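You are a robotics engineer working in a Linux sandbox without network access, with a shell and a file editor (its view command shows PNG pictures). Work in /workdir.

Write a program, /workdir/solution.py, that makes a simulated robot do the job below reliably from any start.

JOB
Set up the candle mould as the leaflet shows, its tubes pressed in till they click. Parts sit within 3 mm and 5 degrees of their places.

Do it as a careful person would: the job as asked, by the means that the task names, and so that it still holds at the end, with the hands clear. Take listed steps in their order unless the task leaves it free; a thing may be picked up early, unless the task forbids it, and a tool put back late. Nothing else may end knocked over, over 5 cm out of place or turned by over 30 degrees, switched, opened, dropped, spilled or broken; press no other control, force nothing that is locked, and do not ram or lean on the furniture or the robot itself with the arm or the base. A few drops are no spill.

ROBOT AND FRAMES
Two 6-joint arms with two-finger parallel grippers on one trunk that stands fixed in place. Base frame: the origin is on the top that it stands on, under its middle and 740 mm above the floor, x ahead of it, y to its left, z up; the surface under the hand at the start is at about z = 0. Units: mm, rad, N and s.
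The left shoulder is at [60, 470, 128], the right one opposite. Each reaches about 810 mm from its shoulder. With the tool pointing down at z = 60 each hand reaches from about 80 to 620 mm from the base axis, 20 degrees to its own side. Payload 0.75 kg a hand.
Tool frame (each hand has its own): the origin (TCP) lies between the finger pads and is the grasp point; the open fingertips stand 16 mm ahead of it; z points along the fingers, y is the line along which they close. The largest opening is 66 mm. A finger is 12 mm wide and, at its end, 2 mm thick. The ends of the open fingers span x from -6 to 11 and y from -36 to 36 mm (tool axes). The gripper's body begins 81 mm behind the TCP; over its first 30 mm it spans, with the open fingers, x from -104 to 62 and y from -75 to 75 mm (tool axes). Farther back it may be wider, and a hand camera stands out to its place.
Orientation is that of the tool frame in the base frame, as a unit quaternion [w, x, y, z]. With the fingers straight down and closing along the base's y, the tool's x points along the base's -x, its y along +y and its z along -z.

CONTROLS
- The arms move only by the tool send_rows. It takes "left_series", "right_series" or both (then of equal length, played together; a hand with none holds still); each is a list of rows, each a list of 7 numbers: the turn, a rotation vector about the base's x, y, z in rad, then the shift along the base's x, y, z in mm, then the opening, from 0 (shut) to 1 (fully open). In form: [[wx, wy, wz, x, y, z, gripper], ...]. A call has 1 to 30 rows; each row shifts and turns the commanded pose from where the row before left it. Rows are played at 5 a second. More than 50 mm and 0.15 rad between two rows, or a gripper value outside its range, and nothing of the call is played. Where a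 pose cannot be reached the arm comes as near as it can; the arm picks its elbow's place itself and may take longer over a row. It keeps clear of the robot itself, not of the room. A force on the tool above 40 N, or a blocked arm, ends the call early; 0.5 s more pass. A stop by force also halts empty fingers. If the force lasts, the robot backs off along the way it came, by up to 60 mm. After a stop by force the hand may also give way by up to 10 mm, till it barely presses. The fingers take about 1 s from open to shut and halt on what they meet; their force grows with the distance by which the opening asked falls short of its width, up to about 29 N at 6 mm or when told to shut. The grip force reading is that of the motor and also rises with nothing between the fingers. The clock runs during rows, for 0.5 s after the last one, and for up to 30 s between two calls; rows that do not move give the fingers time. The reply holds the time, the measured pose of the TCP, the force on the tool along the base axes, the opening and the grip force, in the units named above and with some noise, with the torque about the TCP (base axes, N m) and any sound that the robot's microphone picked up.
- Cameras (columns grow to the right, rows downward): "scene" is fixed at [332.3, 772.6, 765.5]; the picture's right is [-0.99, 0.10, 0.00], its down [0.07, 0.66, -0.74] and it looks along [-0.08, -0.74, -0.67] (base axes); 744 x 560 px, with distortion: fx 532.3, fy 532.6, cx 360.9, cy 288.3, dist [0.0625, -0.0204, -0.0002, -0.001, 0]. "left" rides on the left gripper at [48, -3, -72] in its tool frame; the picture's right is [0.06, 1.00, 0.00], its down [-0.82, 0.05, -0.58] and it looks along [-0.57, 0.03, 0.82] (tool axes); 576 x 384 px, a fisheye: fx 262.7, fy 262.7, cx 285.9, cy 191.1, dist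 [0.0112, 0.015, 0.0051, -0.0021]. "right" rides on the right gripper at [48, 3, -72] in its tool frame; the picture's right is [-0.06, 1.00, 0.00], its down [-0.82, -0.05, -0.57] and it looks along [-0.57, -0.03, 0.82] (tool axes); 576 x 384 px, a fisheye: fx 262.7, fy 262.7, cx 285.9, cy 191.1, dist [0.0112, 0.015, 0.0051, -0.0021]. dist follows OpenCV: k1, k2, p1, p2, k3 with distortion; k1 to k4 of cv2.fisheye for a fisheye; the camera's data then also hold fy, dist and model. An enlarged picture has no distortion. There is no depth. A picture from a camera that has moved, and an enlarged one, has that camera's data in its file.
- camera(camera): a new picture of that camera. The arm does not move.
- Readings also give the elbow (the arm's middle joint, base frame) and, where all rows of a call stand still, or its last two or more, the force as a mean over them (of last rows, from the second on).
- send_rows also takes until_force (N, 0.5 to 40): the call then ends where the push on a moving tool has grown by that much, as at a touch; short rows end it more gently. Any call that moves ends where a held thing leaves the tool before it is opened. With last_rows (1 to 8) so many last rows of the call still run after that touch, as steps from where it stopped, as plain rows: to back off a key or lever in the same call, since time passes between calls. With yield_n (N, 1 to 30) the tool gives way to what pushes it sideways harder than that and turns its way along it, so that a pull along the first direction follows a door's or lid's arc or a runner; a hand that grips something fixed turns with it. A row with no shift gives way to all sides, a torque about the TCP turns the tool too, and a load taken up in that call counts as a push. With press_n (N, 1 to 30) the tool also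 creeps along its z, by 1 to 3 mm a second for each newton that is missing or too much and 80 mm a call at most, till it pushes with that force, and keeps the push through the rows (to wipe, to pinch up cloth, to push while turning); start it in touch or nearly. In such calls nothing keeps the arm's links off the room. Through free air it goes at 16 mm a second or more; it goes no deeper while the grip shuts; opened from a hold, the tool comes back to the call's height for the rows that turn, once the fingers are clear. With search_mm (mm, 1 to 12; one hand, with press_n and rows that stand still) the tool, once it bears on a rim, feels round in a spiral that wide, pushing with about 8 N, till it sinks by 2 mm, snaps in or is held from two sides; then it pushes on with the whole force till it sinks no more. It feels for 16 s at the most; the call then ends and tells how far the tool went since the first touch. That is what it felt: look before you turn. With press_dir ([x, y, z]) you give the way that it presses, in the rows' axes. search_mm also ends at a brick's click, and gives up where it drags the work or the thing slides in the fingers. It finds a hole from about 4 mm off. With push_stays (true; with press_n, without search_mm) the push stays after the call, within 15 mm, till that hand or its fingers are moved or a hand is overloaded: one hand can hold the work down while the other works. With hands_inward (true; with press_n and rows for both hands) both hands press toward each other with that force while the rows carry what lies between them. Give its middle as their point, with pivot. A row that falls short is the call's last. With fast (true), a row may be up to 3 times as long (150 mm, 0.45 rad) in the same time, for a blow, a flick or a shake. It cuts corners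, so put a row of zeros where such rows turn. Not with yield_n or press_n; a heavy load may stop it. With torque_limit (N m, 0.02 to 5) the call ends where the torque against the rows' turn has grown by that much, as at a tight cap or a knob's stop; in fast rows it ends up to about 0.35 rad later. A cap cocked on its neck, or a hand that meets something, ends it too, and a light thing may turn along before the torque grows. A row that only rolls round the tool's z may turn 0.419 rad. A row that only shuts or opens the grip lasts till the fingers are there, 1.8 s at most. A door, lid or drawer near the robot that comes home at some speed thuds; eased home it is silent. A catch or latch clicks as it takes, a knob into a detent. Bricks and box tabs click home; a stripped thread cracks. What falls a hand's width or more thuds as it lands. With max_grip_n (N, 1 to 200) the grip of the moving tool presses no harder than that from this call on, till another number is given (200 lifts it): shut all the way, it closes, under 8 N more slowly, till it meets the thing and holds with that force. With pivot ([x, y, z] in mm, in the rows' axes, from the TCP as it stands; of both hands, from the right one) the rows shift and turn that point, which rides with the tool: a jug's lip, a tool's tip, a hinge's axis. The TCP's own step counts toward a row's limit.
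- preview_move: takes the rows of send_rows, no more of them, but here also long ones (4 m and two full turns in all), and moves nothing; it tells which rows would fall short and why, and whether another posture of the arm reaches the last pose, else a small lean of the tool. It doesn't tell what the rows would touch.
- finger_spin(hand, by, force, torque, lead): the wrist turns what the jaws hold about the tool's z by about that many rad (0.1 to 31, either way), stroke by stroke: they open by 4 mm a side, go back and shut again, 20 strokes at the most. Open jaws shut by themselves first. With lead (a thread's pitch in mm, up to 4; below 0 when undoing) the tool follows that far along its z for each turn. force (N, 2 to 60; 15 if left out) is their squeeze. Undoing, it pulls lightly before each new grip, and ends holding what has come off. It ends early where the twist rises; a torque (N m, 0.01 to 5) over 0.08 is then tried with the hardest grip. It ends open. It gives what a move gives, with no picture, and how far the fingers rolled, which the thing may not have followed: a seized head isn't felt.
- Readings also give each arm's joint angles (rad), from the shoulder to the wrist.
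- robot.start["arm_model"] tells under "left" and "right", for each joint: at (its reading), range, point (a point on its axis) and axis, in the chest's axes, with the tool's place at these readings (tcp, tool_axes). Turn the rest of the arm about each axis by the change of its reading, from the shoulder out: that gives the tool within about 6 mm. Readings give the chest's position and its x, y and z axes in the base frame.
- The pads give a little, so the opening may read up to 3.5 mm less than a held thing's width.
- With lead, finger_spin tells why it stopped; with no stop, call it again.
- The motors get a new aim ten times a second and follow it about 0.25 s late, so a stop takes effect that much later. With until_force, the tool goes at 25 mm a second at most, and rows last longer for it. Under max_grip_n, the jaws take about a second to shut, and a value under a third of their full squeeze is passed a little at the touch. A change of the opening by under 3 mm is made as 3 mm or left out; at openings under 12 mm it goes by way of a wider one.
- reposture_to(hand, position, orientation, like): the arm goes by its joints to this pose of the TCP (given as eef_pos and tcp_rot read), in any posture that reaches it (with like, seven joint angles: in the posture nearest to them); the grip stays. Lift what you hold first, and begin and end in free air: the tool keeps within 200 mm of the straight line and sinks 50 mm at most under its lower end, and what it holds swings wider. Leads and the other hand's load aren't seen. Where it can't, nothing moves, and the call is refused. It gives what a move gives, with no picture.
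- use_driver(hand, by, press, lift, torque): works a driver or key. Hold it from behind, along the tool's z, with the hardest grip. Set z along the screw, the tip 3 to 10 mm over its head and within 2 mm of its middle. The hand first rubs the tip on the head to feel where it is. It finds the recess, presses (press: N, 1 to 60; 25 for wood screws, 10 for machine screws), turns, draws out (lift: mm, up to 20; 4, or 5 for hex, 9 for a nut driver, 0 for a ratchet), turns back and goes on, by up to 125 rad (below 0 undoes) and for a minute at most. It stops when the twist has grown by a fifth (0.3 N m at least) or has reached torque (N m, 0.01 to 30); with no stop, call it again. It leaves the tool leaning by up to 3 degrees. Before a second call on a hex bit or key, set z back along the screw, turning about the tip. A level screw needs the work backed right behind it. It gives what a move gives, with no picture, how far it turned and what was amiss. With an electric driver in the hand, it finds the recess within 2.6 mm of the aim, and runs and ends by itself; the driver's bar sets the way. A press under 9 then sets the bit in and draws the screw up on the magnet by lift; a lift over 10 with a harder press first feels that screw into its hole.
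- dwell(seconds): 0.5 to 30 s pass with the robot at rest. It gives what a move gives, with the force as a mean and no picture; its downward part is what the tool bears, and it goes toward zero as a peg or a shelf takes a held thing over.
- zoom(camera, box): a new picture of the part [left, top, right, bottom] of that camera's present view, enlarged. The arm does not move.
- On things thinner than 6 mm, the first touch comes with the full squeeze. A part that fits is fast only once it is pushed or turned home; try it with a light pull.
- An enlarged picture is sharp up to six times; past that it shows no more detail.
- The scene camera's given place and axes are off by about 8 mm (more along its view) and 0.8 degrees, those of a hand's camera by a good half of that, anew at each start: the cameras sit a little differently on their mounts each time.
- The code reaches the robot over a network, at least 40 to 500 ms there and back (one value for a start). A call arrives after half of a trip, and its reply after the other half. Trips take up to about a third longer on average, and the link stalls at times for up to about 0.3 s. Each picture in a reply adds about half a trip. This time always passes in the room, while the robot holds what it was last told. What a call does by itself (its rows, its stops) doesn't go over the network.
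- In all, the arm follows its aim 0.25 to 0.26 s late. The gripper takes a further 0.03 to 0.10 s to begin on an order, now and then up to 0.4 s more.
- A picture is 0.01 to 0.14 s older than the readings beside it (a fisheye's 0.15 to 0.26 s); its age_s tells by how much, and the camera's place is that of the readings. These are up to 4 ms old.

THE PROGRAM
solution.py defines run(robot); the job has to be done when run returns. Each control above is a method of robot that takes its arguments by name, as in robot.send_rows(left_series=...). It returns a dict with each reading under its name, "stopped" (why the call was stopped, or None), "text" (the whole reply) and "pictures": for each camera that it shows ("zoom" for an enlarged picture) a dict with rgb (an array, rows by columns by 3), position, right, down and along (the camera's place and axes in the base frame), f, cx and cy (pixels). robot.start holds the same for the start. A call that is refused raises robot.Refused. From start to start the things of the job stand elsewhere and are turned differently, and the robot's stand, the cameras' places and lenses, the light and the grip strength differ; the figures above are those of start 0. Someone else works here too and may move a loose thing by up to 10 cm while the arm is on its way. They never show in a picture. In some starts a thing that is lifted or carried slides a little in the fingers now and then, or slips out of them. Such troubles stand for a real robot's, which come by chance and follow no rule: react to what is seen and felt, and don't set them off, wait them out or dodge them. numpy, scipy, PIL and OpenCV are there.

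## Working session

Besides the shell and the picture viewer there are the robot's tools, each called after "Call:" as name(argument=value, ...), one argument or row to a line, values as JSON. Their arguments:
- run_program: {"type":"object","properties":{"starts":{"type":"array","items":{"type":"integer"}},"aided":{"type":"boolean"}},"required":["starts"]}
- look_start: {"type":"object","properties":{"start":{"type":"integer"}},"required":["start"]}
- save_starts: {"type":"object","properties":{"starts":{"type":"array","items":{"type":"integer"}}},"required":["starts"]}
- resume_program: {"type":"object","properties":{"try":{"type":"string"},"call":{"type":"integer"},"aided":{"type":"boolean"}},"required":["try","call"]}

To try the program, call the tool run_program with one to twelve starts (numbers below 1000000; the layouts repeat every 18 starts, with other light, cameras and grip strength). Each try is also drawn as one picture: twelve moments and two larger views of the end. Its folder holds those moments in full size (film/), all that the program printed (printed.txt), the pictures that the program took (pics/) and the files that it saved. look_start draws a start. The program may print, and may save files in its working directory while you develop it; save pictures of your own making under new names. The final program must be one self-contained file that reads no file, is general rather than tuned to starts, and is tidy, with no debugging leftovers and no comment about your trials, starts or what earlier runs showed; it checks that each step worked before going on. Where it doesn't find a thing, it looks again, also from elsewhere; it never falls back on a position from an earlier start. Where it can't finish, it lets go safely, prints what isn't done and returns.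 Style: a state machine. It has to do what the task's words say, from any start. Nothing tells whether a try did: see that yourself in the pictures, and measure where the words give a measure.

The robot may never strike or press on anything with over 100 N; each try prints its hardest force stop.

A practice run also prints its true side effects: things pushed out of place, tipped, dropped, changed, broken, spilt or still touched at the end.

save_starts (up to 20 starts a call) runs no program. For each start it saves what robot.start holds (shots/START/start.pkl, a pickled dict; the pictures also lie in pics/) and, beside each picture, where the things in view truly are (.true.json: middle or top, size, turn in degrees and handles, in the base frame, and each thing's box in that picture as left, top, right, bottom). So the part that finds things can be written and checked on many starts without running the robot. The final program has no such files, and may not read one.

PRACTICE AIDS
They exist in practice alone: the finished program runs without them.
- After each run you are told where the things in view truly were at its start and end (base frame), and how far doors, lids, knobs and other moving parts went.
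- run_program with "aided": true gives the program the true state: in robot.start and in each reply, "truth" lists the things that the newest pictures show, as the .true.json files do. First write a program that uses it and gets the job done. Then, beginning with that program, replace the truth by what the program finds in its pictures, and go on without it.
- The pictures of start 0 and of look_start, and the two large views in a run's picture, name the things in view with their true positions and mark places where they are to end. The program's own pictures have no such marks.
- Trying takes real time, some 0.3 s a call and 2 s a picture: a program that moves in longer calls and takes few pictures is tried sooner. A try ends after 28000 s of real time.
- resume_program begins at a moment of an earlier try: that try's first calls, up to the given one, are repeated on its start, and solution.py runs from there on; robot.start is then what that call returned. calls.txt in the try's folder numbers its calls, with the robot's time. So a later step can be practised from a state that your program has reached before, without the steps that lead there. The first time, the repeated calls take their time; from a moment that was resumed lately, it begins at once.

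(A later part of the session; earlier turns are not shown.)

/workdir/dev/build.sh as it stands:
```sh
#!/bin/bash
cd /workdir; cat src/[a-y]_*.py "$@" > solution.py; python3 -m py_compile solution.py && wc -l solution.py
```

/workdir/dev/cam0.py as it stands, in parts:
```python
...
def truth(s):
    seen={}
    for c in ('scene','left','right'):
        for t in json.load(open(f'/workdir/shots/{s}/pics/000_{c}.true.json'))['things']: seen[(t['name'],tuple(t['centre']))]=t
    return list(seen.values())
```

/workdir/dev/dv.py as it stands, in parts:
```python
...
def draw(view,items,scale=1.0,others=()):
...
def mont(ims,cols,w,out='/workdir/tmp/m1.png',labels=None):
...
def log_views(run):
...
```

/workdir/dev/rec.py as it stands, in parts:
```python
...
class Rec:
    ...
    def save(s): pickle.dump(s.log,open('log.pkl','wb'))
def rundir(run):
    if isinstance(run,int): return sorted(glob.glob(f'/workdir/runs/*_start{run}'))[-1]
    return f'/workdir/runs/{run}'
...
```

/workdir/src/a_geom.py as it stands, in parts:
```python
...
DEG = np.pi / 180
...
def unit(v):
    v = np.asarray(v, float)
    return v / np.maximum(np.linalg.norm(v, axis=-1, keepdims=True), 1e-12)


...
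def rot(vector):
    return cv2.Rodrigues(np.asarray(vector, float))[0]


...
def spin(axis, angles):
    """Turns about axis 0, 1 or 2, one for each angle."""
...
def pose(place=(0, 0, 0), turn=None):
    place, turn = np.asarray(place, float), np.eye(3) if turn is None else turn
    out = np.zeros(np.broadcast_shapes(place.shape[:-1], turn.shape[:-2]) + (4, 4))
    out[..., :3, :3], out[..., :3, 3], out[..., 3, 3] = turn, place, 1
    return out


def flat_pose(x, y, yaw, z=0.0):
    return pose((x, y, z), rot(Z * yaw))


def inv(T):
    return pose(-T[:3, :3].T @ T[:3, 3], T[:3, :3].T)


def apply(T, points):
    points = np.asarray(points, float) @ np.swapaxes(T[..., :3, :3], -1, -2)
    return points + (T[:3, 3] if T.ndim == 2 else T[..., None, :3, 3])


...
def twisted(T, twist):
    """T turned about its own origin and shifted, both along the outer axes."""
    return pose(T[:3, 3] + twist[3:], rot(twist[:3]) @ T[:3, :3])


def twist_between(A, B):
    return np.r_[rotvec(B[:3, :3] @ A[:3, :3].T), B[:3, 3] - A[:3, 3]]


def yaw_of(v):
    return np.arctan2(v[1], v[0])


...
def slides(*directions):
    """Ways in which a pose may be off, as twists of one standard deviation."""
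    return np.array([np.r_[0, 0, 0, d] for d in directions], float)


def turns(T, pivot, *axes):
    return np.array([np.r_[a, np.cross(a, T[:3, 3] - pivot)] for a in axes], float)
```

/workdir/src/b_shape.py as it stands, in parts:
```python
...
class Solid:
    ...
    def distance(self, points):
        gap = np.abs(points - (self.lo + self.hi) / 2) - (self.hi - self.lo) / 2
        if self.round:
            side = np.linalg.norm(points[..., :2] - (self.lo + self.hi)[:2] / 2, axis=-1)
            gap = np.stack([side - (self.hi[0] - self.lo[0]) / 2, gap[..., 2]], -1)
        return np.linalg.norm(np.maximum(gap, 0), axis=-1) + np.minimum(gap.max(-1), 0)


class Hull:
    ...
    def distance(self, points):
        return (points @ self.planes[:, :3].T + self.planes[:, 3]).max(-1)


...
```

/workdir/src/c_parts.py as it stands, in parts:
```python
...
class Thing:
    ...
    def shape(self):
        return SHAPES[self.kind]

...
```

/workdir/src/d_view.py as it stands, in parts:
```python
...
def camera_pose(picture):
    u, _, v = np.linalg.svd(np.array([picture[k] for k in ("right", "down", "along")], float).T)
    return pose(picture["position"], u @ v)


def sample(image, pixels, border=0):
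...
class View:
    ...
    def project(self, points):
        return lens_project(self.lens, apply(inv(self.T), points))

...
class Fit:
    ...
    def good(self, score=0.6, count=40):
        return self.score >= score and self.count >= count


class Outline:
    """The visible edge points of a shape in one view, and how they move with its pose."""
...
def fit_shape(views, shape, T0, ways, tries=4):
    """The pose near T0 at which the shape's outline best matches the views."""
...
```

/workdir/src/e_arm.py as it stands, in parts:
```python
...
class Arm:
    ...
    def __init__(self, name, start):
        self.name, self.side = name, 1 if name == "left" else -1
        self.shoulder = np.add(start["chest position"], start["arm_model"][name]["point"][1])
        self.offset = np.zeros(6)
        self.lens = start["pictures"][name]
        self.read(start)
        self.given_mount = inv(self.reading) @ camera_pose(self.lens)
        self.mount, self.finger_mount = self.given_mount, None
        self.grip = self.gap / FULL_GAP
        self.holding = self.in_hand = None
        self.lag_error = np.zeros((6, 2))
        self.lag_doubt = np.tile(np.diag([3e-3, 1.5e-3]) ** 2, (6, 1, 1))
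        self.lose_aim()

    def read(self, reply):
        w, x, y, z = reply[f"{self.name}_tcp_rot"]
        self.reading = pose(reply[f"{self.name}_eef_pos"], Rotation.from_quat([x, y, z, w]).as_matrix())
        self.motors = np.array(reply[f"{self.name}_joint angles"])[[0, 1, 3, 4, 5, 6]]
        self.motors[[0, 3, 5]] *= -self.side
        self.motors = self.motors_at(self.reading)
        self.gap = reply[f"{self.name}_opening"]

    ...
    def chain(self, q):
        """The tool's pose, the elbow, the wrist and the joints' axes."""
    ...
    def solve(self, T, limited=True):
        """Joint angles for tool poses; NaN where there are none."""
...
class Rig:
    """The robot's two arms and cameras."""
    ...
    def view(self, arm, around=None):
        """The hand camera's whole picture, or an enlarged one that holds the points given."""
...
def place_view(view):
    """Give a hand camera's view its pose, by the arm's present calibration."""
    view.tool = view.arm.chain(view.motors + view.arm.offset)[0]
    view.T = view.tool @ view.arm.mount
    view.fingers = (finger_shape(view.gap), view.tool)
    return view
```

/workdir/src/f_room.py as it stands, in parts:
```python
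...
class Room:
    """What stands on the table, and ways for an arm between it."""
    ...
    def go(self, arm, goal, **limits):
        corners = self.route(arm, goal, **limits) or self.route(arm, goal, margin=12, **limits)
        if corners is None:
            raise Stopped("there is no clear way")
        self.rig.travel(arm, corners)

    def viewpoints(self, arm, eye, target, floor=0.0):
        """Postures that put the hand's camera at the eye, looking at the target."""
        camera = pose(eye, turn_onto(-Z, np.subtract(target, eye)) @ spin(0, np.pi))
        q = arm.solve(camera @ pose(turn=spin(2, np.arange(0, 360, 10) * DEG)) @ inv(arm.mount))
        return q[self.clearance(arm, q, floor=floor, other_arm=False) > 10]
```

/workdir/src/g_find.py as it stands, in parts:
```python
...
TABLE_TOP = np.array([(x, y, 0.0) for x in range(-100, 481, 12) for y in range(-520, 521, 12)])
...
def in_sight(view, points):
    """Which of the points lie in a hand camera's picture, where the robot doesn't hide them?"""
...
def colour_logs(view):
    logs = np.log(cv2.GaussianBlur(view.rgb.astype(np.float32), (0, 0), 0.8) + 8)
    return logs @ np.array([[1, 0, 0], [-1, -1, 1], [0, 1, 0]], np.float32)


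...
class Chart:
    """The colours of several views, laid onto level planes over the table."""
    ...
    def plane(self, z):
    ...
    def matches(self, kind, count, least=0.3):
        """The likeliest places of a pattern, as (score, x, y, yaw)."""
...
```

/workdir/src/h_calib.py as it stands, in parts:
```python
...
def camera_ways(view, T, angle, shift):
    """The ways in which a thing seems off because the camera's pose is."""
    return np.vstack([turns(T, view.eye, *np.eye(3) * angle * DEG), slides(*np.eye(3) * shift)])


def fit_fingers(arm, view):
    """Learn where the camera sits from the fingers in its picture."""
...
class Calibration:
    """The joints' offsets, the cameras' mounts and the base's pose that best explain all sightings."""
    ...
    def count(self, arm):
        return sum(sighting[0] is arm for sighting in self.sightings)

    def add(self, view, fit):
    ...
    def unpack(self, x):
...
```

```bash
cd /workdir; cat > tmp/c3.py <<'E'
exec(open('/workdir/dev/dv.py').read())
rig,V=log_views(int(sys.argv[1]))
F=[v for v in V if v.kind=='camera']; Zs=[v for v in V if v.kind=='zoom']
ims=[]
for a in rig.arms:
    v=[z for z in Zs if z.arm is a][0]; Zs.remove(v); fit_fingers(a,v); print(twist_between(a.given_mount,a.mount)*np.r_[[57.3]*3,1,1,1])
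for v in V: place_view(v)
base=Thing('base',flat_pose(*Chart(F[:1]).matches('base',2)[0][1:])); cal=Calibration(rig.arms,base)
for v in Zs:
    place_view(v); n=cal.count(v.arm)
    f=fit_shape([(v,[v.fingers])],base.shape,base.T,camera_ways(v,base.T,2.5,10) if n==0 else camera_ways(v,base.T,1.5,5),6)
    g=fit_shape([(v,[v.fingers])],base.shape,f.T,camera_ways(v,f.T,2.5,10),6)
    ims.append(draw(v,[(base.shape,f.T)],others=[v.fingers]))
    cal.add(v,g)
    print(v.arm.name,round(f.score,2),round(g.score,2),twist_between(f.T,g.T)*np.r_[[57.3]*3,1,1,1],v.arm.offset/DEG,base.T[:2,3])
for arm,motors,camera,seen,wh in cal.sightings:
    d=twist_between(seen,camera@inv(arm.chain(motors+arm.offset)[0]@arm.mount)@base.T); print(d*np.r_[[57.3]*3,1,1,1],wh@d)
mont(ims[:4],4,400)
E
python3 tmp/c3.py 20
```

```text
[ 0.1   0.32 -0.17  0.01  2.41  3.04]
[ 0.2  -0.24  0.18 -1.76  1.14  1.82]
left 0.92 0.93 [-0.06  0.12 -0.01 -0.06 -0.01  0.02] [-0.05  0.05  0.08  0.14  0.09  0.13] [306.    27.01]
left 0.96 0.97 [-0.1   0.09 -0.05  0.03 -0.18 -0.2 ] [-2.71  1.59 -0.68  3.35  0.56  0.24] [302.69  34.48]
left 0.97 0.97 [ 0.   -0.01 -0.   -0.02  0.02  0.04] [-0.22  0.16  0.29  0.64  0.75  0.34] [302.68  34.53]
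left 0.93 0.92 [-0.12  0.07  0.05 -0.09 -0.12 -0.17] [ 0.02  0.45 -0.19  3.1   1.93  0.03] [313.51  53.88]
left 0.92 0.93 [-0.04  0.1  -0.01 -0.1  -0.07 -0.16] [ 0.    0.27 -0.09  3.11  1.98  0.03] [312.62  54.77]
right 0.97 0.97 [ 0.01  0.05  0.   -0.02  0.01 -0.01] [ 1.6   0.57  0.15 -2.73 -1.12 -4.44] [311.44  53.62]
right 0.96 0.96 [-0.08  0.08 -0.02 -0.2  -0.47  0.51] [ 1.78  0.37  0.29 -3.12 -1.3  -3.83] [310.53  52.78]
right 0.98 0.98 [-0.12  0.08 -0.07 -0.36 -0.56  0.64] [ 0.8   0.26  0.08 -2.66 -0.43 -4.05] [310.41  52.63]
right 0.94 0.95 [-0.07 -0.15  0.04  0.29 -0.4   0.49] [ 1.84  0.48 -0.21 -3.74 -0.81 -3.02] [310.23  52.34]
right 0.95 0.96 [ 0.06  0.14  0.   -0.14  0.15 -0.24] [ 0.7   0.25  0.17 -1.97 -0.64 -3.48] [310.15  52.2 ]
[-0.17  0.18  0.17 -2.64 -0.51 -2.44] [-0.55  0.51  0.85 -1.96 -0.02 -3.17]
[-0.14  0.96 -0.33 -4.77 -2.82  1.79] [-0.56  2.94 -1.36 -0.68 -1.76  0.97]
[ 0.43 -0.59  0.8   5.24  4.95 -0.81] [ 1.67 -2.05  3.38  0.89  1.53 -0.58]
[-0.05 -0.56  0.49  8.86 -6.49  2.73] [-0.2  -1.7   2.16  4.73 -4.53  1.89]
[ 0.37 -0.18  0.53  3.37 -2.63  1.82] [ 1.32 -0.41  2.67  1.44 -3.2   1.81]
[-0.61 -1.56  0.28  1.17  1.11 -2.49] [-2.27 -4.93  1.57 -2.22  3.34 -4.38]
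[-0.34 -1.44  0.09  3.55  2.27  0.2 ] [-1.35 -4.44  0.56 -0.14  4.82 -0.87]
[-0.3  -1.67 -0.61  9.59  0.51  4.71] [-1.23 -5.76 -2.65  1.07  4.02  1.34]
[-0.9  -1.15 -0.22  6.06 -0.53 -0.7 ] [-3.17 -3.4  -1.68  0.64  2.83 -0.  ]
[-1.05 -1.34 -0.11  4.39 -1.25 -0.11] [-4.1  -3.76 -0.87 -0.05  3.79 -0.13]
```

View /workdir/tmp/m1.png

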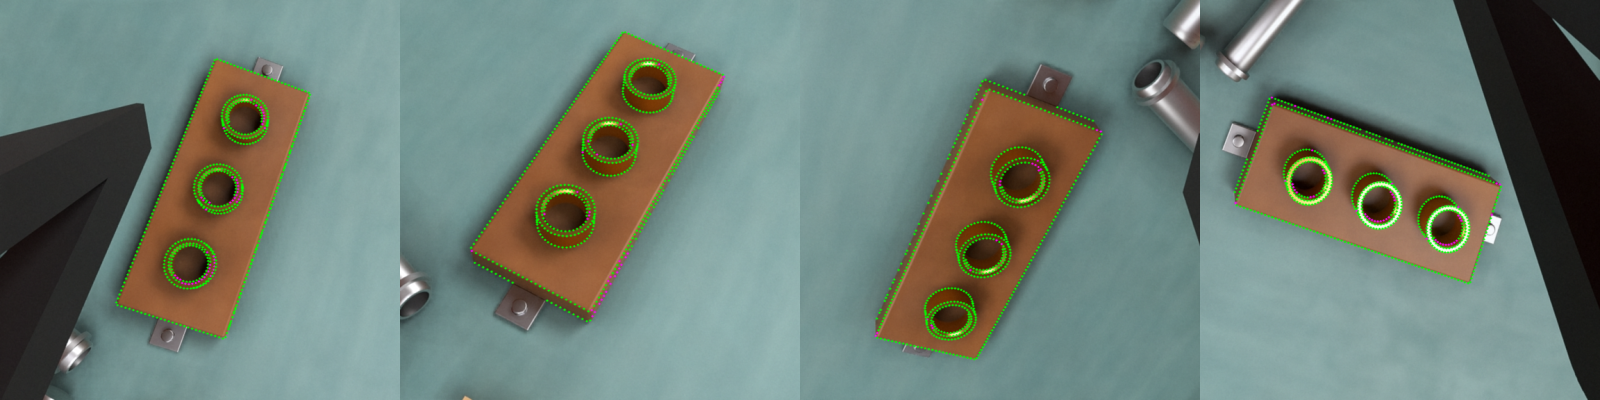

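```bash
cd /workdir; cat >> tmp/c3.py <<'E'
x0=np.r_[np.zeros(24),base.T[:2,3],yaw_of(base.T[:,0])]
r=least_squares(cal.misses,x0,method='lm'); print(r.cost,r.nfev,r.x)
for arm,(o,m) in cal.unpack(r.x).items(): arm.offset,arm.mount=o,m; print(o/DEG)
base.T=flat_pose(*r.x[24:])
for arm,motors,camera,seen,wh in cal.sightings:
    d=twist_between(seen,camera@inv(arm.chain(motors+arm.offset)[0]@arm.mount)@base.T); print(d*np.r_[[57.3]*3,1,1,1],wh@d)
for v in Zs: print(twist_between(camera_pose(v.lens),v.arm.chain(v.motors)[0]@v.arm.given_mount)*np.r_[[57.3]*3,1,1,1],v.lens['age_s'])
E
python3 tmp/c3.py 20 | tail -26
```

```text
[-0.9  -1.15 -0.22  6.06 -0.53 -0.7 ] [-3.17 -3.4  -1.68  0.64  2.83 -0.  ]
[-1.05 -1.34 -0.11  4.39 -1.25 -0.11] [-4.1  -3.76 -0.87 -0.05  3.79 -0.13]
33.957892802230546 5 [ -0.65   0.78  -0.27   1.26   0.78  -0.06   0.49   0.49  -0.01   0.59  -0.09   0.6    1.87   0.25  -0.09  -1.51  -0.25  -1.18  -0.12  -0.21  -0.21  -0.03
  -0.15   0.77 308.98  50.8    1.58]
[-0.65  0.47 -0.27  3.15  1.95 -0.15]
[ 1.87  0.15 -0.09 -3.78 -0.63 -2.94]
[-0.25 -0.38  0.09  0.76  0.27 -1.95] [-0.8  -1.08  0.41 -0.2   0.87 -2.59]
[ 0.13  0.04  0.08 -0.21 -0.77  1.18] [ 0.5   0.07  0.34 -0.3  -1.59  0.57]
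[ 0.23 -0.31  0.03 -1.2   0.91 -1.68] [ 0.87 -1.06 -0.04 -1.79  0.09 -1.21]
[ 0.25  0.08 -0.16  0.13  0.2   2.16] [ 0.9   0.33 -0.54  0.54 -0.92  1.9 ]
[ 0.26 -0.13 -0.14  0.23  0.06  2.  ] [ 0.94 -0.29 -0.52  0.1  -0.97  2.31]
[ 0.26 -0.36 -0.    0.42  0.95 -1.47] [ 0.98 -1.22  0.02 -0.6  -0.22 -2.17]
[ 0.27 -0.32  0.09  0.39  2.32 -0.46] [ 1.09 -0.84  0.34 -0.13  0.67 -1.04]
[-0.12 -0.03 -0.1  -0.85 -0.01  0.42] [-0.48 -0.14 -0.41 -1.11  0.73  0.32]
[-0.14  0.27 -0.01  0.02 -0.6   1.68] [-0.5   0.87 -0.14  0.56 -0.14  1.67]
[-0.24 -0.15  0.12  0.   -0.53  1.67] [-0.95 -0.39  0.49 -0.07  0.81  1.76]
[-0. -0.  0.  0.  0.  0.] 0.221
[-0.  0. -0. -0.  0.  0.] 0.239
[ 0.  0.  0.  0. -0. -0.] 0.225
[ 0. -0.  0. -0. -0.  0.] 0.234
[-0. -0. -0. -0.  0.  0.] 0.221
[-0. -0.  0.  0.  0. -0.] 0.239
[ 0.  0. -0.  0. -0.  0.] 0.245
[ 0. -0.  0. -0. -0.  0.] 0.25
[ 0. -0. -0.  0.  0.  0.] 0.249
[ 0.  0.  0.  0. -0.  0.] 0.243
```

```bash
cd /workdir; cat > src/h_calib.py <<'E'


# ------------------------------------------------------------------ calibration

def camera_ways(view, T, angle, shift):
    """The ways in which a thing seems off because the camera's pose is."""
    return np.vstack([turns(T, view.eye, *np.eye(3) * angle * DEG), slides(*np.eye(3) * shift)])


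class Calibration:
    """The joints' offsets, the cameras' mounts and the base's pose that best explain all sightings."""
    OFFSETS = np.array([1.0, 0.6, 1.0, 2.5, 2.5, 2.5]) * DEG
    TIP = pose((0, 0, 10))

    def __init__(self, arms):
        self.arms, self.base, self.sightings = arms, None, []
        self.mounts = {arm: (arm.given_mount, np.r_[np.full(3, 0.45 * DEG), 5, 5, 5]) for arm in arms}

    def count(self, arm):
        return sum(sighting[0] is arm for sighting in self.sightings)

    def see_fingers(self, view):
        """Learn where the camera sits from the fingers in its picture."""
        view.T = view.tool @ view.arm.given_mount
        fit = fit_shape([(view, ())], view.fingers[0], view.tool, camera_ways(view, view.tool, 0.5, 5))
        if fit.good(0.85):
            view.arm.mount = inv(fit.T) @ view.T
            self.mounts[view.arm] = view.arm.mount, np.r_[np.full(3, 0.45 * DEG), 0.4, 0.4, 0.7]
        return fit.good(0.85)

    def see_base(self, view, others=()):
        doubt = ((2.8, 10), (1.8, 7), (1.3, 5), (1.0, 4))[min(self.count(view.arm), 3)]
        fit = Fit(self.base.T)
        for _ in range(3):
            fit = max(fit, fit_shape([(view, [view.fingers, *others])], self.base.shape, fit.T,
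                                     camera_ways(view, fit.T, *doubt), 6), key=lambda f: f.merit)
            if fit.good(0.87):
                break
        if fit.good(0.75, 200):
            self.add(view, fit)
        return fit

    def add(self, view, fit):
        slack = np.vstack([camera_ways(view, fit.T, 0.25, 0.6), slides(0.004 * (fit.T[:3, 3] - view.eye))])
        whiten = np.linalg.inv(np.linalg.cholesky(2 * fit.cov + slack.T @ slack))
        self.sightings.append((view.arm, view.motors, view.T, fit.T, whiten))
        x = np.r_[np.zeros(24), self.base.T[:2, 3], yaw_of(self.base.T[:, 0])]
        trust = np.ones(len(self.sightings))
        for _ in range(3):
            x = least_squares(self.misses, x, args=(trust,), method="lm", xtol=1e-5, ftol=1e-5).x
            errors = np.linalg.norm(self.misses(x, trust)[24:].reshape(-1, 6), axis=1) / trust
            trust = np.minimum(1, 4 / errors)
        for arm, (offset, mount) in self.unpack(x).items():
            arm.offset, arm.mount = offset, mount
        self.base.T = flat_pose(*x[24:])

    def unpack(self, x):
        found = {}
        for arm, own in zip(self.arms, x[:24].reshape(2, 12)):
            mount, play = self.mounts[arm]
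            found[arm] = own[:6] * self.OFFSETS, twisted(self.TIP, own[6:] * play) @ inv(self.TIP) @ mount
        return found

    def misses(self, x, trust):
        found, base = self.unpack(x), flat_pose(*x[24:])
        out = [x[:24]]
        for weight, (arm, motors, camera, seen, whiten) in zip(trust, self.sightings):
            offset, mount = found[arm]
            now = arm.chain(motors + offset)[0] @ mount
            out.append(weight * whiten @ twist_between(seen, camera @ inv(now) @ base))
        return np.concatenate(out)
E
sed -i 's/        self.mount, self.finger_mount = self.given_mount, None/        self.mount = self.given_mount/' src/e_arm.py
cat > dev/x1.py <<'E'


SURVEY = (((270, 110, 400), None, -75), ((210, 300, 420), None, -60), ((130, 260, 400), (80, 220), -140),
          ((150, 250, 390), None, None),
          ((330, 450, 400), (320, 440), 50), ((440, 240, 400), (470, 200), 15), ((400, 170, 400), None, 0))
def run(robot):
    import sys; sys.path.insert(0,'/workdir/dev'); from rec import Rec
    np.set_printoptions(precision=2,suppress=True,linewidth=160)
    R=Rec(robot); rig=Rig(R); room=Room(rig); log=open('out.txt','w'); cal=Calibration(rig.arms)
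    try:
        def park(arm):
            q=arm.solve(pose((330,arm.side*450,330),spin(1,np.pi-0.5))); room.go(arm,q,floor=265)
        park(rig.arms[1])
        for arm in rig.arms:
            m=np.array([1,arm.side,1])
            for k,(eye,tg,up) in enumerate(SURVEY):
                base=cal.base
                tg=np.r_[tg,0]*m if tg else base.T[:3,3] if base else np.array([230,0,0])
                q=room.viewpoints(arm,eye*m,tg,floor=265)
                if not len(q): print('none',k,file=log); continue
                C=arm.chain(q)[0]@arm.mount
                q=q[np.argmin(np.abs(q[:,5])) if up is None else np.argmax(-C[:,:3,1]@(np.array([np.cos(up*DEG),np.sin(up*DEG),0])*m))]
                room.go(arm,q,floor=265)
                v=rig.view(arm)
                if k==0: 
                    f=cal.see_fingers(rig.view(arm,apply(arm.tool,[(x,y,z) for x in (-18,18) for y in (-48,48) for z in (16,-22)]))); place_view(v)
                    print('fingers',f,file=log)
                if base is None:
                    base=cal.base=Thing('base',flat_pose(*Chart([v]).matches('base',1)[0][1:]))
                o=Outline(v,base.shape,base.T,[v.fingers])
                if len(o.points)>350:
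                    z=rig.view(arm,np.vstack([o.points+(a,b,0) for a in (-25,25) for b in (-25,25)]))
                    T=base.T; f=cal.see_base(z); d=twist_between(T,f.T)
                    print(arm.name,k,round(f.score,2),f.count,d[:3]/DEG,d[3:],arm.offset/DEG,base.T[:2,3],file=log)
            park(arm)
    finally: R.save()
E
dev/build.sh dev/x1.py
```

```text
1146 solution.py
```

Call:
run_program(
  starts=[19,21,22,23,24,26,27,28],
)

```text
start 19: the program ran to its end; ended at 90 s after 43 calls; force stops 0; side effects: none; picture: runs/010_start19/film.png
truly, at the start (base frame, mm): pouring pan middle [328.0, 230.0, 13.0], turned -2.0 degrees; wick bar middle [145.0, 138.0, 9.0], turned 15.0 degrees; wick pin middle [99.0, -309.0, 79.0], turned 90.0 degrees; wick pin middle [99.0, -249.0, 79.0], turned 90.0 degrees; wick pin middle [99.0, -189.0, 79.0], turned 90.0 degrees; mould tube middle [164.0, -308.0, 14.0], turned 7.0 degrees; mould tube middle [267.0, -430.0, 14.0], turned 89.0 degrees; mould tube middle [-34.0, -180.0, 14.0], turned -14.0 degrees; tube block middle [220.0, -270.0, 11.0], turned 90.0 degrees; pin block middle [100.0, -250.0, 25.0], turned 90.0 degrees
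truly, at the end (base frame, mm): pouring pan middle [328.0, 230.0, 13.0], turned -2.0 degrees; wick bar middle [145.0, 138.0, 9.0], turned 15.0 degrees; wick pin middle [99.0, -309.0, 79.0], turned 90.0 degrees; wick pin middle [99.0, -249.0, 79.0], turned 90.0 degrees; wick pin middle [99.0, -189.0, 79.0], turned 90.0 degrees; mould tube middle [164.0, -308.0, 14.0], turned 7.0 degrees; mould tube middle [267.0, -430.0, 14.0], turned 89.0 degrees; mould tube middle [-34.0, -180.0, 14.0], turned -14.0 degrees; tube block middle [220.0, -270.0, 11.0], turned 90.0 degrees; pin block middle [100.0, -250.0, 25.0], turned 90.0 degrees

start 21: the program ran to its end; ended at 111 s after 46 calls; force stops 0; side effects: none; picture: runs/010_start21/film.png
truly, at the start (base frame, mm): pouring pan middle [282.0, -318.0, 13.0], turned 135.0 degrees; wick bar middle [170.0, -18.0, 9.0], turned 100.0 degrees; wick pin middle [517.0, 226.0, 79.0], turned -119.0 degrees; wick pin middle [487.0, 174.0, 79.0], turned -119.0 degrees; wick pin middle [458.0, 121.0, 79.0], turned -119.0 degrees; mould tube middle [527.0, 339.0, 14.0], turned 25.0 degrees; mould tube middle [149.0, 165.0, 14.0], turned 32.0 degrees; mould tube middle [281.0, 378.0, 14.0], turned 95.0 degrees; pin block middle [487.0, 175.0, 25.0], turned -119.0 degrees; leaflet middle [691.0, -142.0, 133.0], turned -89.0 degrees; tube block middle [280.0, 220.0, 11.0], turned -90.0 degrees
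truly, at the end (base frame, mm): pouring pan middle [282.0, -318.0, 13.0], turned 135.0 degrees; wick bar middle [170.0, -18.0, 9.0], turned 100.0 degrees; wick pin middle [517.0, 226.0, 79.0], turned -119.0 degrees; wick pin middle [487.0, 174.0, 79.0], turned -119.0 degrees; wick pin middle [458.0, 121.0, 79.0], turned -119.0 degrees; mould tube middle [527.0, 339.0, 14.0], turned 25.0 degrees; mould tube middle [149.0, 165.0, 14.0], turned 32.0 degrees; mould tube middle [281.0, 378.0, 14.0], turned 95.0 degrees; tube block middle [280.0, 220.0, 11.0], turned -90.0 degrees; pin block middle [487.0, 175.0, 25.0], turned -119.0 degrees

start 22: the program ran to its end; ended at 111 s after 45 calls; force stops 0; side effects: none; picture: runs/010_start22/film.png
truly, at the start (base frame, mm): pouring pan middle [198.0, -256.0, 13.0], turned 122.0 degrees; wick bar middle [387.0, -409.0, 9.0], turned 123.0 degrees; wick pin middle [387.0, 245.0, 79.0], turned -102.0 degrees; wick pin middle [374.0, 186.0, 79.0], turned -102.0 degrees; wick pin middle [362.0, 127.0, 79.0], turned -102.0 degrees; mould tube middle [148.0, -32.0, 14.0], turned -66.0 degrees; mould tube middle [253.0, 402.0, 14.0], turned 21.0 degrees; mould tube middle [243.0, -46.0, 14.0], turned -10.0 degrees; pin block middle [373.0, 187.0, 25.0], turned -102.0 degrees; leaflet middle [568.0, -71.0, 133.0], turned -98.0 degrees; tube block middle [280.0, 220.0, 11.0], turned -90.0 degrees
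truly, at the end (base frame, mm): pouring pan middle [198.0, -256.0, 13.0], turned 122.0 degrees; wick bar middle [387.0, -409.0, 9.0], turned 123.0 degrees; wick pin middle [387.0, 245.0, 79.0], turned -102.0 degrees; wick pin middle [374.0, 186.0, 79.0], turned -102.0 degrees; wick pin middle [362.0, 127.0, 79.0], turned -102.0 degrees; mould tube middle [148.0, -32.0, 14.0], turned -66.0 degrees; mould tube middle [253.0, 402.0, 14.0], turned 21.0 degrees; mould tube middle [243.0, -46.0, 14.0], turned -10.0 degrees; tube block middle [280.0, 220.0, 11.0], turned -90.0 degrees; pin block middle [373.0, 187.0, 25.0], turned -102.0 degrees

start 23: the program ran to its end; ended at 116 s after 45 calls; force stops 0; side effects: none; picture: runs/010_start23/film.png
truly, at the start (base frame, mm): pouring pan middle [492.0, -353.0, 13.0], turned 157.0 degrees; wick bar middle [391.0, -218.0, 9.0], turned 167.0 degrees; wick pin middle [359.0, 306.0, 79.0], turned -67.0 degrees; wick pin middle [383.0, 251.0, 79.0], turned -67.0 degrees; wick pin middle [407.0, 196.0, 79.0], turned -67.0 degrees; mould tube middle [325.0, 101.0, 14.0], turned -83.0 degrees; mould tube middle [164.0, -2.0, 14.0], turned -53.0 degrees; mould tube middle [185.0, 186.0, 14.0], turned 163.0 degrees; tube block middle [280.0, 220.0, 11.0], turned -90.0 degrees; pin block middle [381.0, 251.0, 25.0], turned -67.0 degrees; leaflet middle [667.0, -29.0, 133.0], turned -77.0 degrees
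truly, at the end (base frame, mm): pouring pan middle [492.0, -353.0, 13.0], turned 157.0 degrees; wick bar middle [391.0, -218.0, 9.0], turned 167.0 degrees; wick pin middle [359.0, 306.0, 79.0], turned -67.0 degrees; wick pin middle [383.0, 251.0, 79.0], turned -67.0 degrees; wick pin middle [407.0, 196.0, 79.0], turned -67.0 degrees; mould tube middle [325.0, 101.0, 14.0], turned -83.0 degrees; mould tube middle [164.0, -2.0, 14.0], turned -53.0 degrees; mould tube middle [185.0, 186.0, 14.0], turned 163.0 degrees; pin block middle [381.0, 251.0, 25.0], turned -67.0 degrees; tube block middle [280.0, 220.0, 11.0], turned -90.0 degrees

start 24: the program crashed; ended at 0 s after 1 calls; force stops 0; side effects: none; picture: runs/010_start24/film.png
truly, at the start (base frame, mm): pouring pan middle [152.0, -255.0, 13.0], turned -11.0 degrees; wick bar middle [334.0, -180.0, 9.0], turned 130.0 degrees; wick pin middle [424.0, 238.0, 79.0], turned -81.0 degrees; wick pin middle [434.0, 179.0, 79.0], turned -81.0 degrees; wick pin middle [443.0, 120.0, 79.0], turned -81.0 degrees; mould tube middle [246.0, 104.0, 60.0], turned 52.0 degrees; mould tube middle [214.0, 35.0, 14.0], turned -35.0 degrees; mould tube middle [214.0, -71.0, 14.0], turned -3.0 degrees; pin block middle [432.0, 179.0, 25.0], turned -81.0 degrees; tube block middle [280.0, 320.0, 11.0], turned -90.0 degrees; leaflet middle [669.0, 21.0, 133.0], turned -85.0 degrees
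truly, at the end (base frame, mm): pouring pan middle [152.0, -255.0, 13.0], turned -11.0 degrees; wick bar middle [334.0, -180.0, 9.0], turned 130.0 degrees; wick pin middle [424.0, 238.0, 79.0], turned -81.0 degrees; wick pin middle [434.0, 179.0, 79.0], turned -81.0 degrees; wick pin middle [443.0, 120.0, 79.0], turned -81.0 degrees; mould tube middle [246.0, 104.0, 60.0], turned 52.0 degrees; mould tube middle [214.0, 35.0, 14.0], turned -35.0 degrees; mould tube middle [214.0, -71.0, 14.0], turned -3.0 degrees; pin block middle [432.0, 179.0, 25.0], turned -81.0 degrees; tube block middle [280.0, 320.0, 11.0], turned -90.0 degrees; leaflet middle [669.0, 21.0, 133.0], turned -85.0 degrees
Traceback (most recent call last):
  File "solution.py", line 1123, in run
    park(rig.arms[1])
    ~~~~^^^^^^^^^^^^^
  File "solution.py", line 1122, in park
    q=arm.solve(pose((330,arm.side*450,330),spin(1,np.pi-0.5))); room.go(arm,q,floor=265)
                                                                 ~~~~~~~^^^^^^^^^^^^^^^^^
  File "solution.py", line 916, in go
    self.rig.travel(arm, corners)
    ~~~~~~~~~~~~~~~^^^^^^^^^^^^^^
  File "solution.py", line 784, in travel
    self.follow(arm, np.array([np.interp(times, clock, joint) for joint in dense.T]).T)
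    ~~~~~~~~~~~^^^^^^^^^^^^^^^^^^^^^^^^^^^^^^^^^^^^^^^^^^^^^^^^^^^^^^^^^^^^^^^^^^^^^^^^
  File "solution.py", line 769, in follow
    self.play(arm, aims + aims[-1:] * 2 + ease, **options)
    ~~~~~~~~~^^^^^^^^^^^^^^^^^^^^^^^^^^^^^^^^^^^^^^^^^^^^^
  File "solution.py", line 752, in play
    reply = self.robot.send_rows(**{f"{arm.name}_series": chunk.tolist()}, **options)
  File "/workdir/dev/rec.py", line 10, in f
    try: r=getattr(s.r,n)(**k)
           ~~~~~~~~~~~~~~^^^^^
Refused: 1.0015151515151515 is not a number from 0 to 1

start 26: the program ran to its end; ended at 116 s after 46 calls; force stops 0; side effects: none; picture: runs/010_start26/film.png
truly, at the start (base frame, mm): pouring pan middle [332.0, -291.0, 13.0], turned 103.0 degrees; wick bar middle [122.0, -112.0, 9.0], turned -113.0 degrees; wick pin middle [359.0, 254.0, 79.0], turned -91.0 degrees; wick pin middle [358.0, 194.0, 79.0], turned -91.0 degrees; wick pin middle [358.0, 134.0, 79.0], turned -91.0 degrees; mould tube middle [181.0, 41.0, 14.0], turned -122.0 degrees; mould tube middle [468.0, 39.0, 14.0], turned -91.0 degrees; mould tube middle [481.0, 272.0, 14.0], turned -129.0 degrees; pin block middle [357.0, 195.0, 25.0], turned -91.0 degrees; tube block middle [280.0, 220.0, 11.0], turned -90.0 degrees; leaflet middle [677.0, 26.0, 133.0], turned -92.0 degrees
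truly, at the end (base frame, mm): pouring pan middle [332.0, -291.0, 13.0], turned 103.0 degrees; wick bar middle [122.0, -112.0, 9.0], turned -113.0 degrees; wick pin middle [359.0, 254.0, 79.0], turned -91.0 degrees; wick pin middle [358.0, 194.0, 79.0], turned -91.0 degrees; wick pin middle [358.0, 134.0, 79.0], turned -91.0 degrees; mould tube middle [181.0, 41.0, 14.0], turned -122.0 degrees; mould tube middle [468.0, 39.0, 14.0], turned -91.0 degrees; mould tube middle [481.0, 272.0, 14.0], turned -129.0 degrees; tube block middle [280.0, 220.0, 11.0], turned -90.0 degrees; pin block middle [357.0, 195.0, 25.0], turned -91.0 degrees

start 27: the program ran to its end; ended at 103 s after 46 calls; force stops 0; side effects: none; picture: runs/010_start27/film.png
truly, at the start (base frame, mm): pouring pan middle [165.0, -117.0, 13.0], turned 78.0 degrees; wick bar middle [303.0, -361.0, 9.0], turned 17.0 degrees; wick pin middle [522.0, 175.0, 79.0], turned -118.0 degrees; wick pin middle [494.0, 122.0, 79.0], turned -118.0 degrees; wick pin middle [465.0, 69.0, 79.0], turned -118.0 degrees; mould tube middle [160.0, 140.0, 14.0], turned 169.0 degrees; mould tube middle [231.0, 47.0, 14.0], turned -50.0 degrees; mould tube middle [369.0, 174.0, 14.0], turned 163.0 degrees; tube block middle [280.0, 220.0, 11.0], turned -90.0 degrees; pin block middle [493.0, 123.0, 25.0], turned -118.0 degrees; leaflet middle [711.0, -124.0, 133.0], turned -91.0 degrees
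truly, at the end (base frame, mm): pouring pan middle [165.0, -117.0, 13.0], turned 78.0 degrees; wick bar middle [303.0, -361.0, 9.0], turned 17.0 degrees; wick pin middle [522.0, 175.0, 79.0], turned -118.0 degrees; wick pin middle [494.0, 122.0, 79.0], turned -118.0 degrees; wick pin middle [465.0, 69.0, 79.0], turned -118.0 degrees; mould tube middle [160.0, 140.0, 14.0], turned 169.0 degrees; mould tube middle [231.0, 47.0, 14.0], turned -50.0 degrees; mould tube middle [369.0, 174.0, 14.0], turned 163.0 degrees; tube block middle [280.0, 220.0, 11.0], turned -90.0 degrees

start 28: the program crashed; ended at 0 s after 1 calls; force stops 0; side effects: none; picture: runs/010_start28/film.png
truly, at the start (base frame, mm): pouring pan middle [47.0, -281.0, 13.0], turned -1.0 degrees; wick bar middle [343.0, -187.0, 9.0], turned 110.0 degrees; wick pin middle [296.0, 208.0, 79.0], turned -79.0 degrees; wick pin middle [308.0, 149.0, 79.0], turned -79.0 degrees; wick pin middle [320.0, 90.0, 79.0], turned -79.0 degrees; mould tube middle [66.0, 152.0, 14.0], turned 167.0 degrees; mould tube middle [180.0, 339.0, 14.0], turned -118.0 degrees; mould tube middle [311.0, -21.0, 14.0], turned -157.0 degrees; pin block middle [306.0, 149.0, 25.0], turned -79.0 degrees; leaflet middle [543.0, -115.0, 133.0], turned -91.0 degrees; tube block middle [180.0, 220.0, 11.0], turned -90.0 degrees
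truly, at the end (base frame, mm): pouring pan middle [47.0, -281.0, 13.0], turned -1.0 degrees; wick bar middle [343.0, -187.0, 9.0], turned 110.0 degrees; wick pin middle [296.0, 208.0, 79.0], turned -79.0 degrees; wick pin middle [308.0, 149.0, 79.0], turned -79.0 degrees; wick pin middle [320.0, 90.0, 79.0], turned -79.0 degrees; mould tube middle [66.0, 152.0, 14.0], turned 167.0 degrees; mould tube middle [180.0, 339.0, 14.0], turned -118.0 degrees; mould tube middle [311.0, -21.0, 14.0], turned -157.0 degrees; pin block middle [306.0, 149.0, 25.0], turned -79.0 degrees; leaflet middle [543.0, -115.0, 133.0], turned -91.0 degrees; tube block middle [180.0, 220.0, 11.0], turned -90.0 degrees
Traceback (most recent call last):
  File "solution.py", line 1123, in run
    park(rig.arms[1])
    ~~~~^^^^^^^^^^^^^
  File "solution.py", line 1122, in park
    q=arm.solve(pose((330,arm.side*450,330),spin(1,np.pi-0.5))); room.go(arm,q,floor=265)
                                                                 ~~~~~~~^^^^^^^^^^^^^^^^^
  File "solution.py", line 916, in go
    self.rig.travel(arm, corners)
    ~~~~~~~~~~~~~~~^^^^^^^^^^^^^^
  File "solution.py", line 784, in travel
    self.follow(arm, np.array([np.interp(times, clock, joint) for joint in dense.T]).T)
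    ~~~~~~~~~~~^^^^^^^^^^^^^^^^^^^^^^^^^^^^^^^^^^^^^^^^^^^^^^^^^^^^^^^^^^^^^^^^^^^^^^^^
  File "solution.py", line 769, in follow
    self.play(arm, aims + aims[-1:] * 2 + ease, **options)
    ~~~~~~~~~^^^^^^^^^^^^^^^^^^^^^^^^^^^^^^^^^^^^^^^^^^^^^
  File "solution.py", line 752, in play
    reply = self.robot.send_rows(**{f"{arm.name}_series": chunk.tolist()}, **options)
  File "/workdir/dev/rec.py", line 10, in f
    try: r=getattr(s.r,n)(**k)
           ~~~~~~~~~~~~~~^^^^^
Refused: 1.0015151515151515 is not a number from 0 to 1
```

```bash
cd /workdir; sed -i 's|self.grip = self.gap / FULL_GAP|self.grip = min(self.gap / FULL_GAP, 1.0)|' src/e_arm.py; cat runs/010_start{19,22}/out.txt | cut -c1-130
cat >> dev/dv.py <<'E'
def calibrated(run):
    import os
    rig,V=log_views(run)
    F=[v for v in V if v.kind=='camera']; Zs=[v for v in V if v.kind=='zoom']
    cf=rundir(run)+'/cal.pkl'
    if os.path.exists(cf):
        d=pickle.load(open(cf,'rb')); base=Thing('base',d[2])
        for a,(o,m) in zip(rig.arms,d[:2]): a.offset,a.mount=o,m
    else:
        cal=Calibration(rig.arms)
        for a in rig.arms:
            v=[z for z in Zs if z.arm is a][0]; Zs.remove(v); cal.see_fingers(v)
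        base=cal.base=Thing('base',flat_pose(*Chart([place_view(F[0])]).matches('base',1)[0][1:]))
        for v in Zs: cal.see_base(place_view(v))
        pickle.dump([(a.offset,a.mount) for a in rig.arms]+[base.T],open(cf,'wb'))
    return rig,[place_view(v) for v in F],base
NAMES={'mould tube':'tube','pouring pan':'pan','wick bar':'bar','wick pin':'pin'}
def true_things(s):
    out=[]
    for t in cam0.truth(s%18):
        k=NAMES.get(t['name'],t['name']); x,y,z=t['centre']; a=t['yaw']*DEG
        if k=='tube': T=flat_pose(x,y,0) if t['tilt']<45 else flat_pose(x,y,a-np.pi/2)@pose((-60,0,12.95),rot(Y*88.23*DEG))
        elif k=='pin': T=flat_pose(x,y,0,5.5)
        else: T=flat_pose(x,y,a)
        if not any(o.kind==k and np.linalg.norm(o.T[:3,3]-T[:3,3])<3 for o in out): out.append(Thing(k,T))
    return out
E
cat > tmp/c4.py <<'E'
exec(open('/workdir/dev/dv.py').read())
S={}; ims=[]
pal=np.array([(60,60,0),(255,255,255),(0,100,200),(120,220,240),(255,60,0),(0,0,255),(0,0,0)],np.float32)
for s in map(int,sys.argv[1:]):
    rig,F,base=calibrated(s); th=true_things(s)+[base]
    c=Chart(F,(250,0),(480,600)); ims.append((np.dstack(list(c.plane(14).values()))@pal).astype(np.uint8).transpose(1,0,2)[::-1,::-1].copy())
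    for v in F:
        logs=colour_logs(v); table=sample(logs,v.project(TABLE_TOP[in_sight(v,TABLE_TOP)])); logs=logs-np.median(table[table[:,0]<=np.percentile(table[:,0],60)],0)
        for t in th:
            g=lambda xs,ys,zs: np.array(list(itertools.product(xs,ys,zs)),float)
            P={'tube':g((-6,0,6),(-6,0,6),range(12,108,8)),'pan':g(range(-88,88,8),(-20,20),(6,)),'bar':g((-80,-45,-30,-15,15,30,45,80),(0,),(12,)),'pin':g((0,),(0,),(138,141)),'base':g(range(-90,90,12),(-30,30),(18,)),'tube block':g((-82,-30,30,82),(-15,0,15),(20,)),'pin block':g(range(-70,70,14),(-15,15),(30,48)),'leaflet':g((0,),(0,),(0,))}[t.kind]
            P=apply(t.T,P); P=P[in_sight(v,P)&(unit(v.eye-P)[:,2]>0.7)]
            if len(P): S.setdefault(t.kind,[]).append(sample(logs,v.project(P)))
        P=TABLE_TOP[(TABLE_TOP[:,0]>150)&(TABLE_TOP[:,0]<420)&(np.abs(TABLE_TOP[:,1])<380)]
        P=P[np.min([t.shape.distance(apply(inv(t.T),P)) for t in th],0)>60]; P=P[in_sight(v,P)&(unit(v.eye-P)[:,2]>0.7)]
        if len(P): S.setdefault('table',[]).append(sample(logs,v.project(P)))
for k,a in S.items():
    a=np.vstack(a); print(k,len(a),*np.percentile(a,[3,16,50,84,97],axis=0).T)
mont(ims,4,420)
E
python3 tmp/c4.py 18 19 20 21 22 23 26 27
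```

```text
fingers True
left 0 0.87 699 [ 2.17 -1.44 -2.61] [-4.56 -3.77 -8.59] [ 0.    0.02  0.05 -1.82 -1.19 -0.76] [188.75  -0.17]
left 1 0.98 623 [ 0.07 -0.38  0.13] [-0.93 -2.19  1.02] [-0.   -0.03  0.22 -0.9  -1.91 -2.13] [193.85  -1.64]
left 3 0.95 635 [-0.43  0.52 -0.31] [-5.32 -3.78  1.32] [-0.   -0.12  0.16 -0.38 -1.83 -2.69] [195.05  -1.26]
left 5 0.98 494 [-0.33 -0.29 -0.32] [-1.93 -0.12 -0.15] [-0.   -0.09  0.03 -0.38 -1.6  -2.75] [194.33  -1.06]
left 6 0.98 694 [-0.   -0.23 -0.07] [-0.92  0.62  0.28] [-0.    0.02 -0.01 -0.42 -1.62 -2.75] [193.96  -1.3 ]
fingers True
right 0 0.83 633 [-0.54 -2.3  -0.49] [ 3.56  2.98 -1.45] [-1.4  -0.24  0.48  1.84  1.26 -0.31] [187.4   -1.47]
right 1 0.98 624 [0.16 0.23 0.01] [ 0.63  1.37 -1.44] [-1.53 -0.06  0.17  1.92  1.44 -0.59] [188.81  -1.25]
right 3 0.97 625 [-0.51  0.28 -0.09] [-0.22 -1.98 -1.66] [-1.48 -0.23  0.37  1.98  1.17 -0.66] [188.79  -0.93]
right 6 0.96 683 [ 0.38 -0.03  0.14] [-1.24  1.23  1.96] [-1.41 -0.12  0.27  1.89  1.23 -0.55] [188.56  -0.71]
fingers True
left 0 0.91 686 [ 1.53 -1.25 -1.64] [-0.27 -1.9  -2.46] [ 0.    0.11  0.32 -1.42 -1.07 -0.55] [312.17 -54.82]
left 1 0.92 625 [ 0.37 -0.45  0.21] [ 1.08  3.74 -5.19] [ 0.    0.25 -0.04 -0.67 -1.13 -1.75] [315.92 -53.16]
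left 3 0.95 643 [-0.42  0.37 -0.69] [-4.06 -3.9  -1.62] [-0.    0.23 -0.23 -0.37 -0.82 -1.96] [315.71 -52.56]
left 5 0.91 442 [-0.04 -0.14  0.16] [-1.14  0.14 -5.  ] [ 0.    0.07 -0.16 -0.36 -0.77 -2.11] [315.34 -51.52]
left 6 0.95 629 [-0.04 -0.03  0.18] [-0.09 -0.7  -1.86] [ 0.    0.01 -0.15 -0.39 -0.73 -2.07] [314.9  -51.35]
fingers True
right 0 0.91 648 [-1.43  1.35  1.89] [-10.06  -6.64  -3.73] [-0.2   0.04  0.23 -0.48 -2.24  0.37] [320.04 -48.91]
right 1 0.95 636 [ 0.17 -0.34 -0.23] [ 0.96 -0.89 -0.86] [-0.05  0.1  -0.04 -0.7  -1.94  0.75] [318.79 -49.6 ]
right 3 0.97 664 [-0.49  0.6   0.23] [-4.84 -1.89 -2.83] [ 0.16 -0.06  0.08 -1.05 -2.17  1.19] [318.34 -49.63]
right 5 0.89 628 [ 0.29 -0.07 -0.11] [-1.01 -0.94 -2.43] [ 0.41 -0.14  0.12 -1.18 -2.11  1.47] [317.06 -50.12]
right 6 0.93 641 [-0.02 -0.17 -0.06] [ 0.28 -0.09 -0.05] [ 0.39 -0.13  0.11 -1.15 -2.11  1.45] [317.01 -50.14]
pan 1974 [-0.24 -0.19 -0.1   0.03  0.11] [0.09 0.14 0.22 0.26 0.29] [-1.33 -0.94 -0.63 -0.36 -0.12]
bar 372 [0.33 0.42 0.6  0.65 0.67] [-0.55 -0.48 -0.37 -0.17 -0.11] [-0.61 -0.5  -0.42 -0.17 -0.07]
tube 14852 [0.07 0.18 0.22 0.28 0.37] [-0.06 -0.02  0.    0.02  0.03] [-0.66 -0.42 -0.01  0.33  0.43]
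tube block 583 [0.31 0.38 0.41 0.44 0.45] [-0.32 -0.3  -0.27 -0.25 -0.22] [0.07 0.1  0.14 0.2  0.26]
pin block 1246 [0.37 0.4  0.42 0.45 0.5 ] [-0.34 -0.33 -0.3  -0.27 -0.23] [-0.4  -0.07  0.04  0.11  0.19]
base 2118 [0.46 0.51 0.61 0.66 0.69] [-0.51 -0.46 -0.37 -0.21 -0.17] [-0.62 -0.54 -0.45 -0.29 -0.2 ]
table 15336 [-0.02 -0.01  0.01  0.02  0.04] [-0.01 -0.    0.    0.    0.01] [-0.05 -0.01  0.04  0.11  0.19]
pin 95 [0.88 1.01 1.21 1.27 1.36] [-0.19 -0.15 -0.13 -0.07 -0.02] [-1.15 -1.05 -0.92 -0.81 -0.65]
leaflet 12 [0.21 0.23 0.23 0.24 0.25] [-0.04 -0.03 -0.03 -0.02 -0.01] [-0.3   0.09  0.25  0.26  0.3 ]
```

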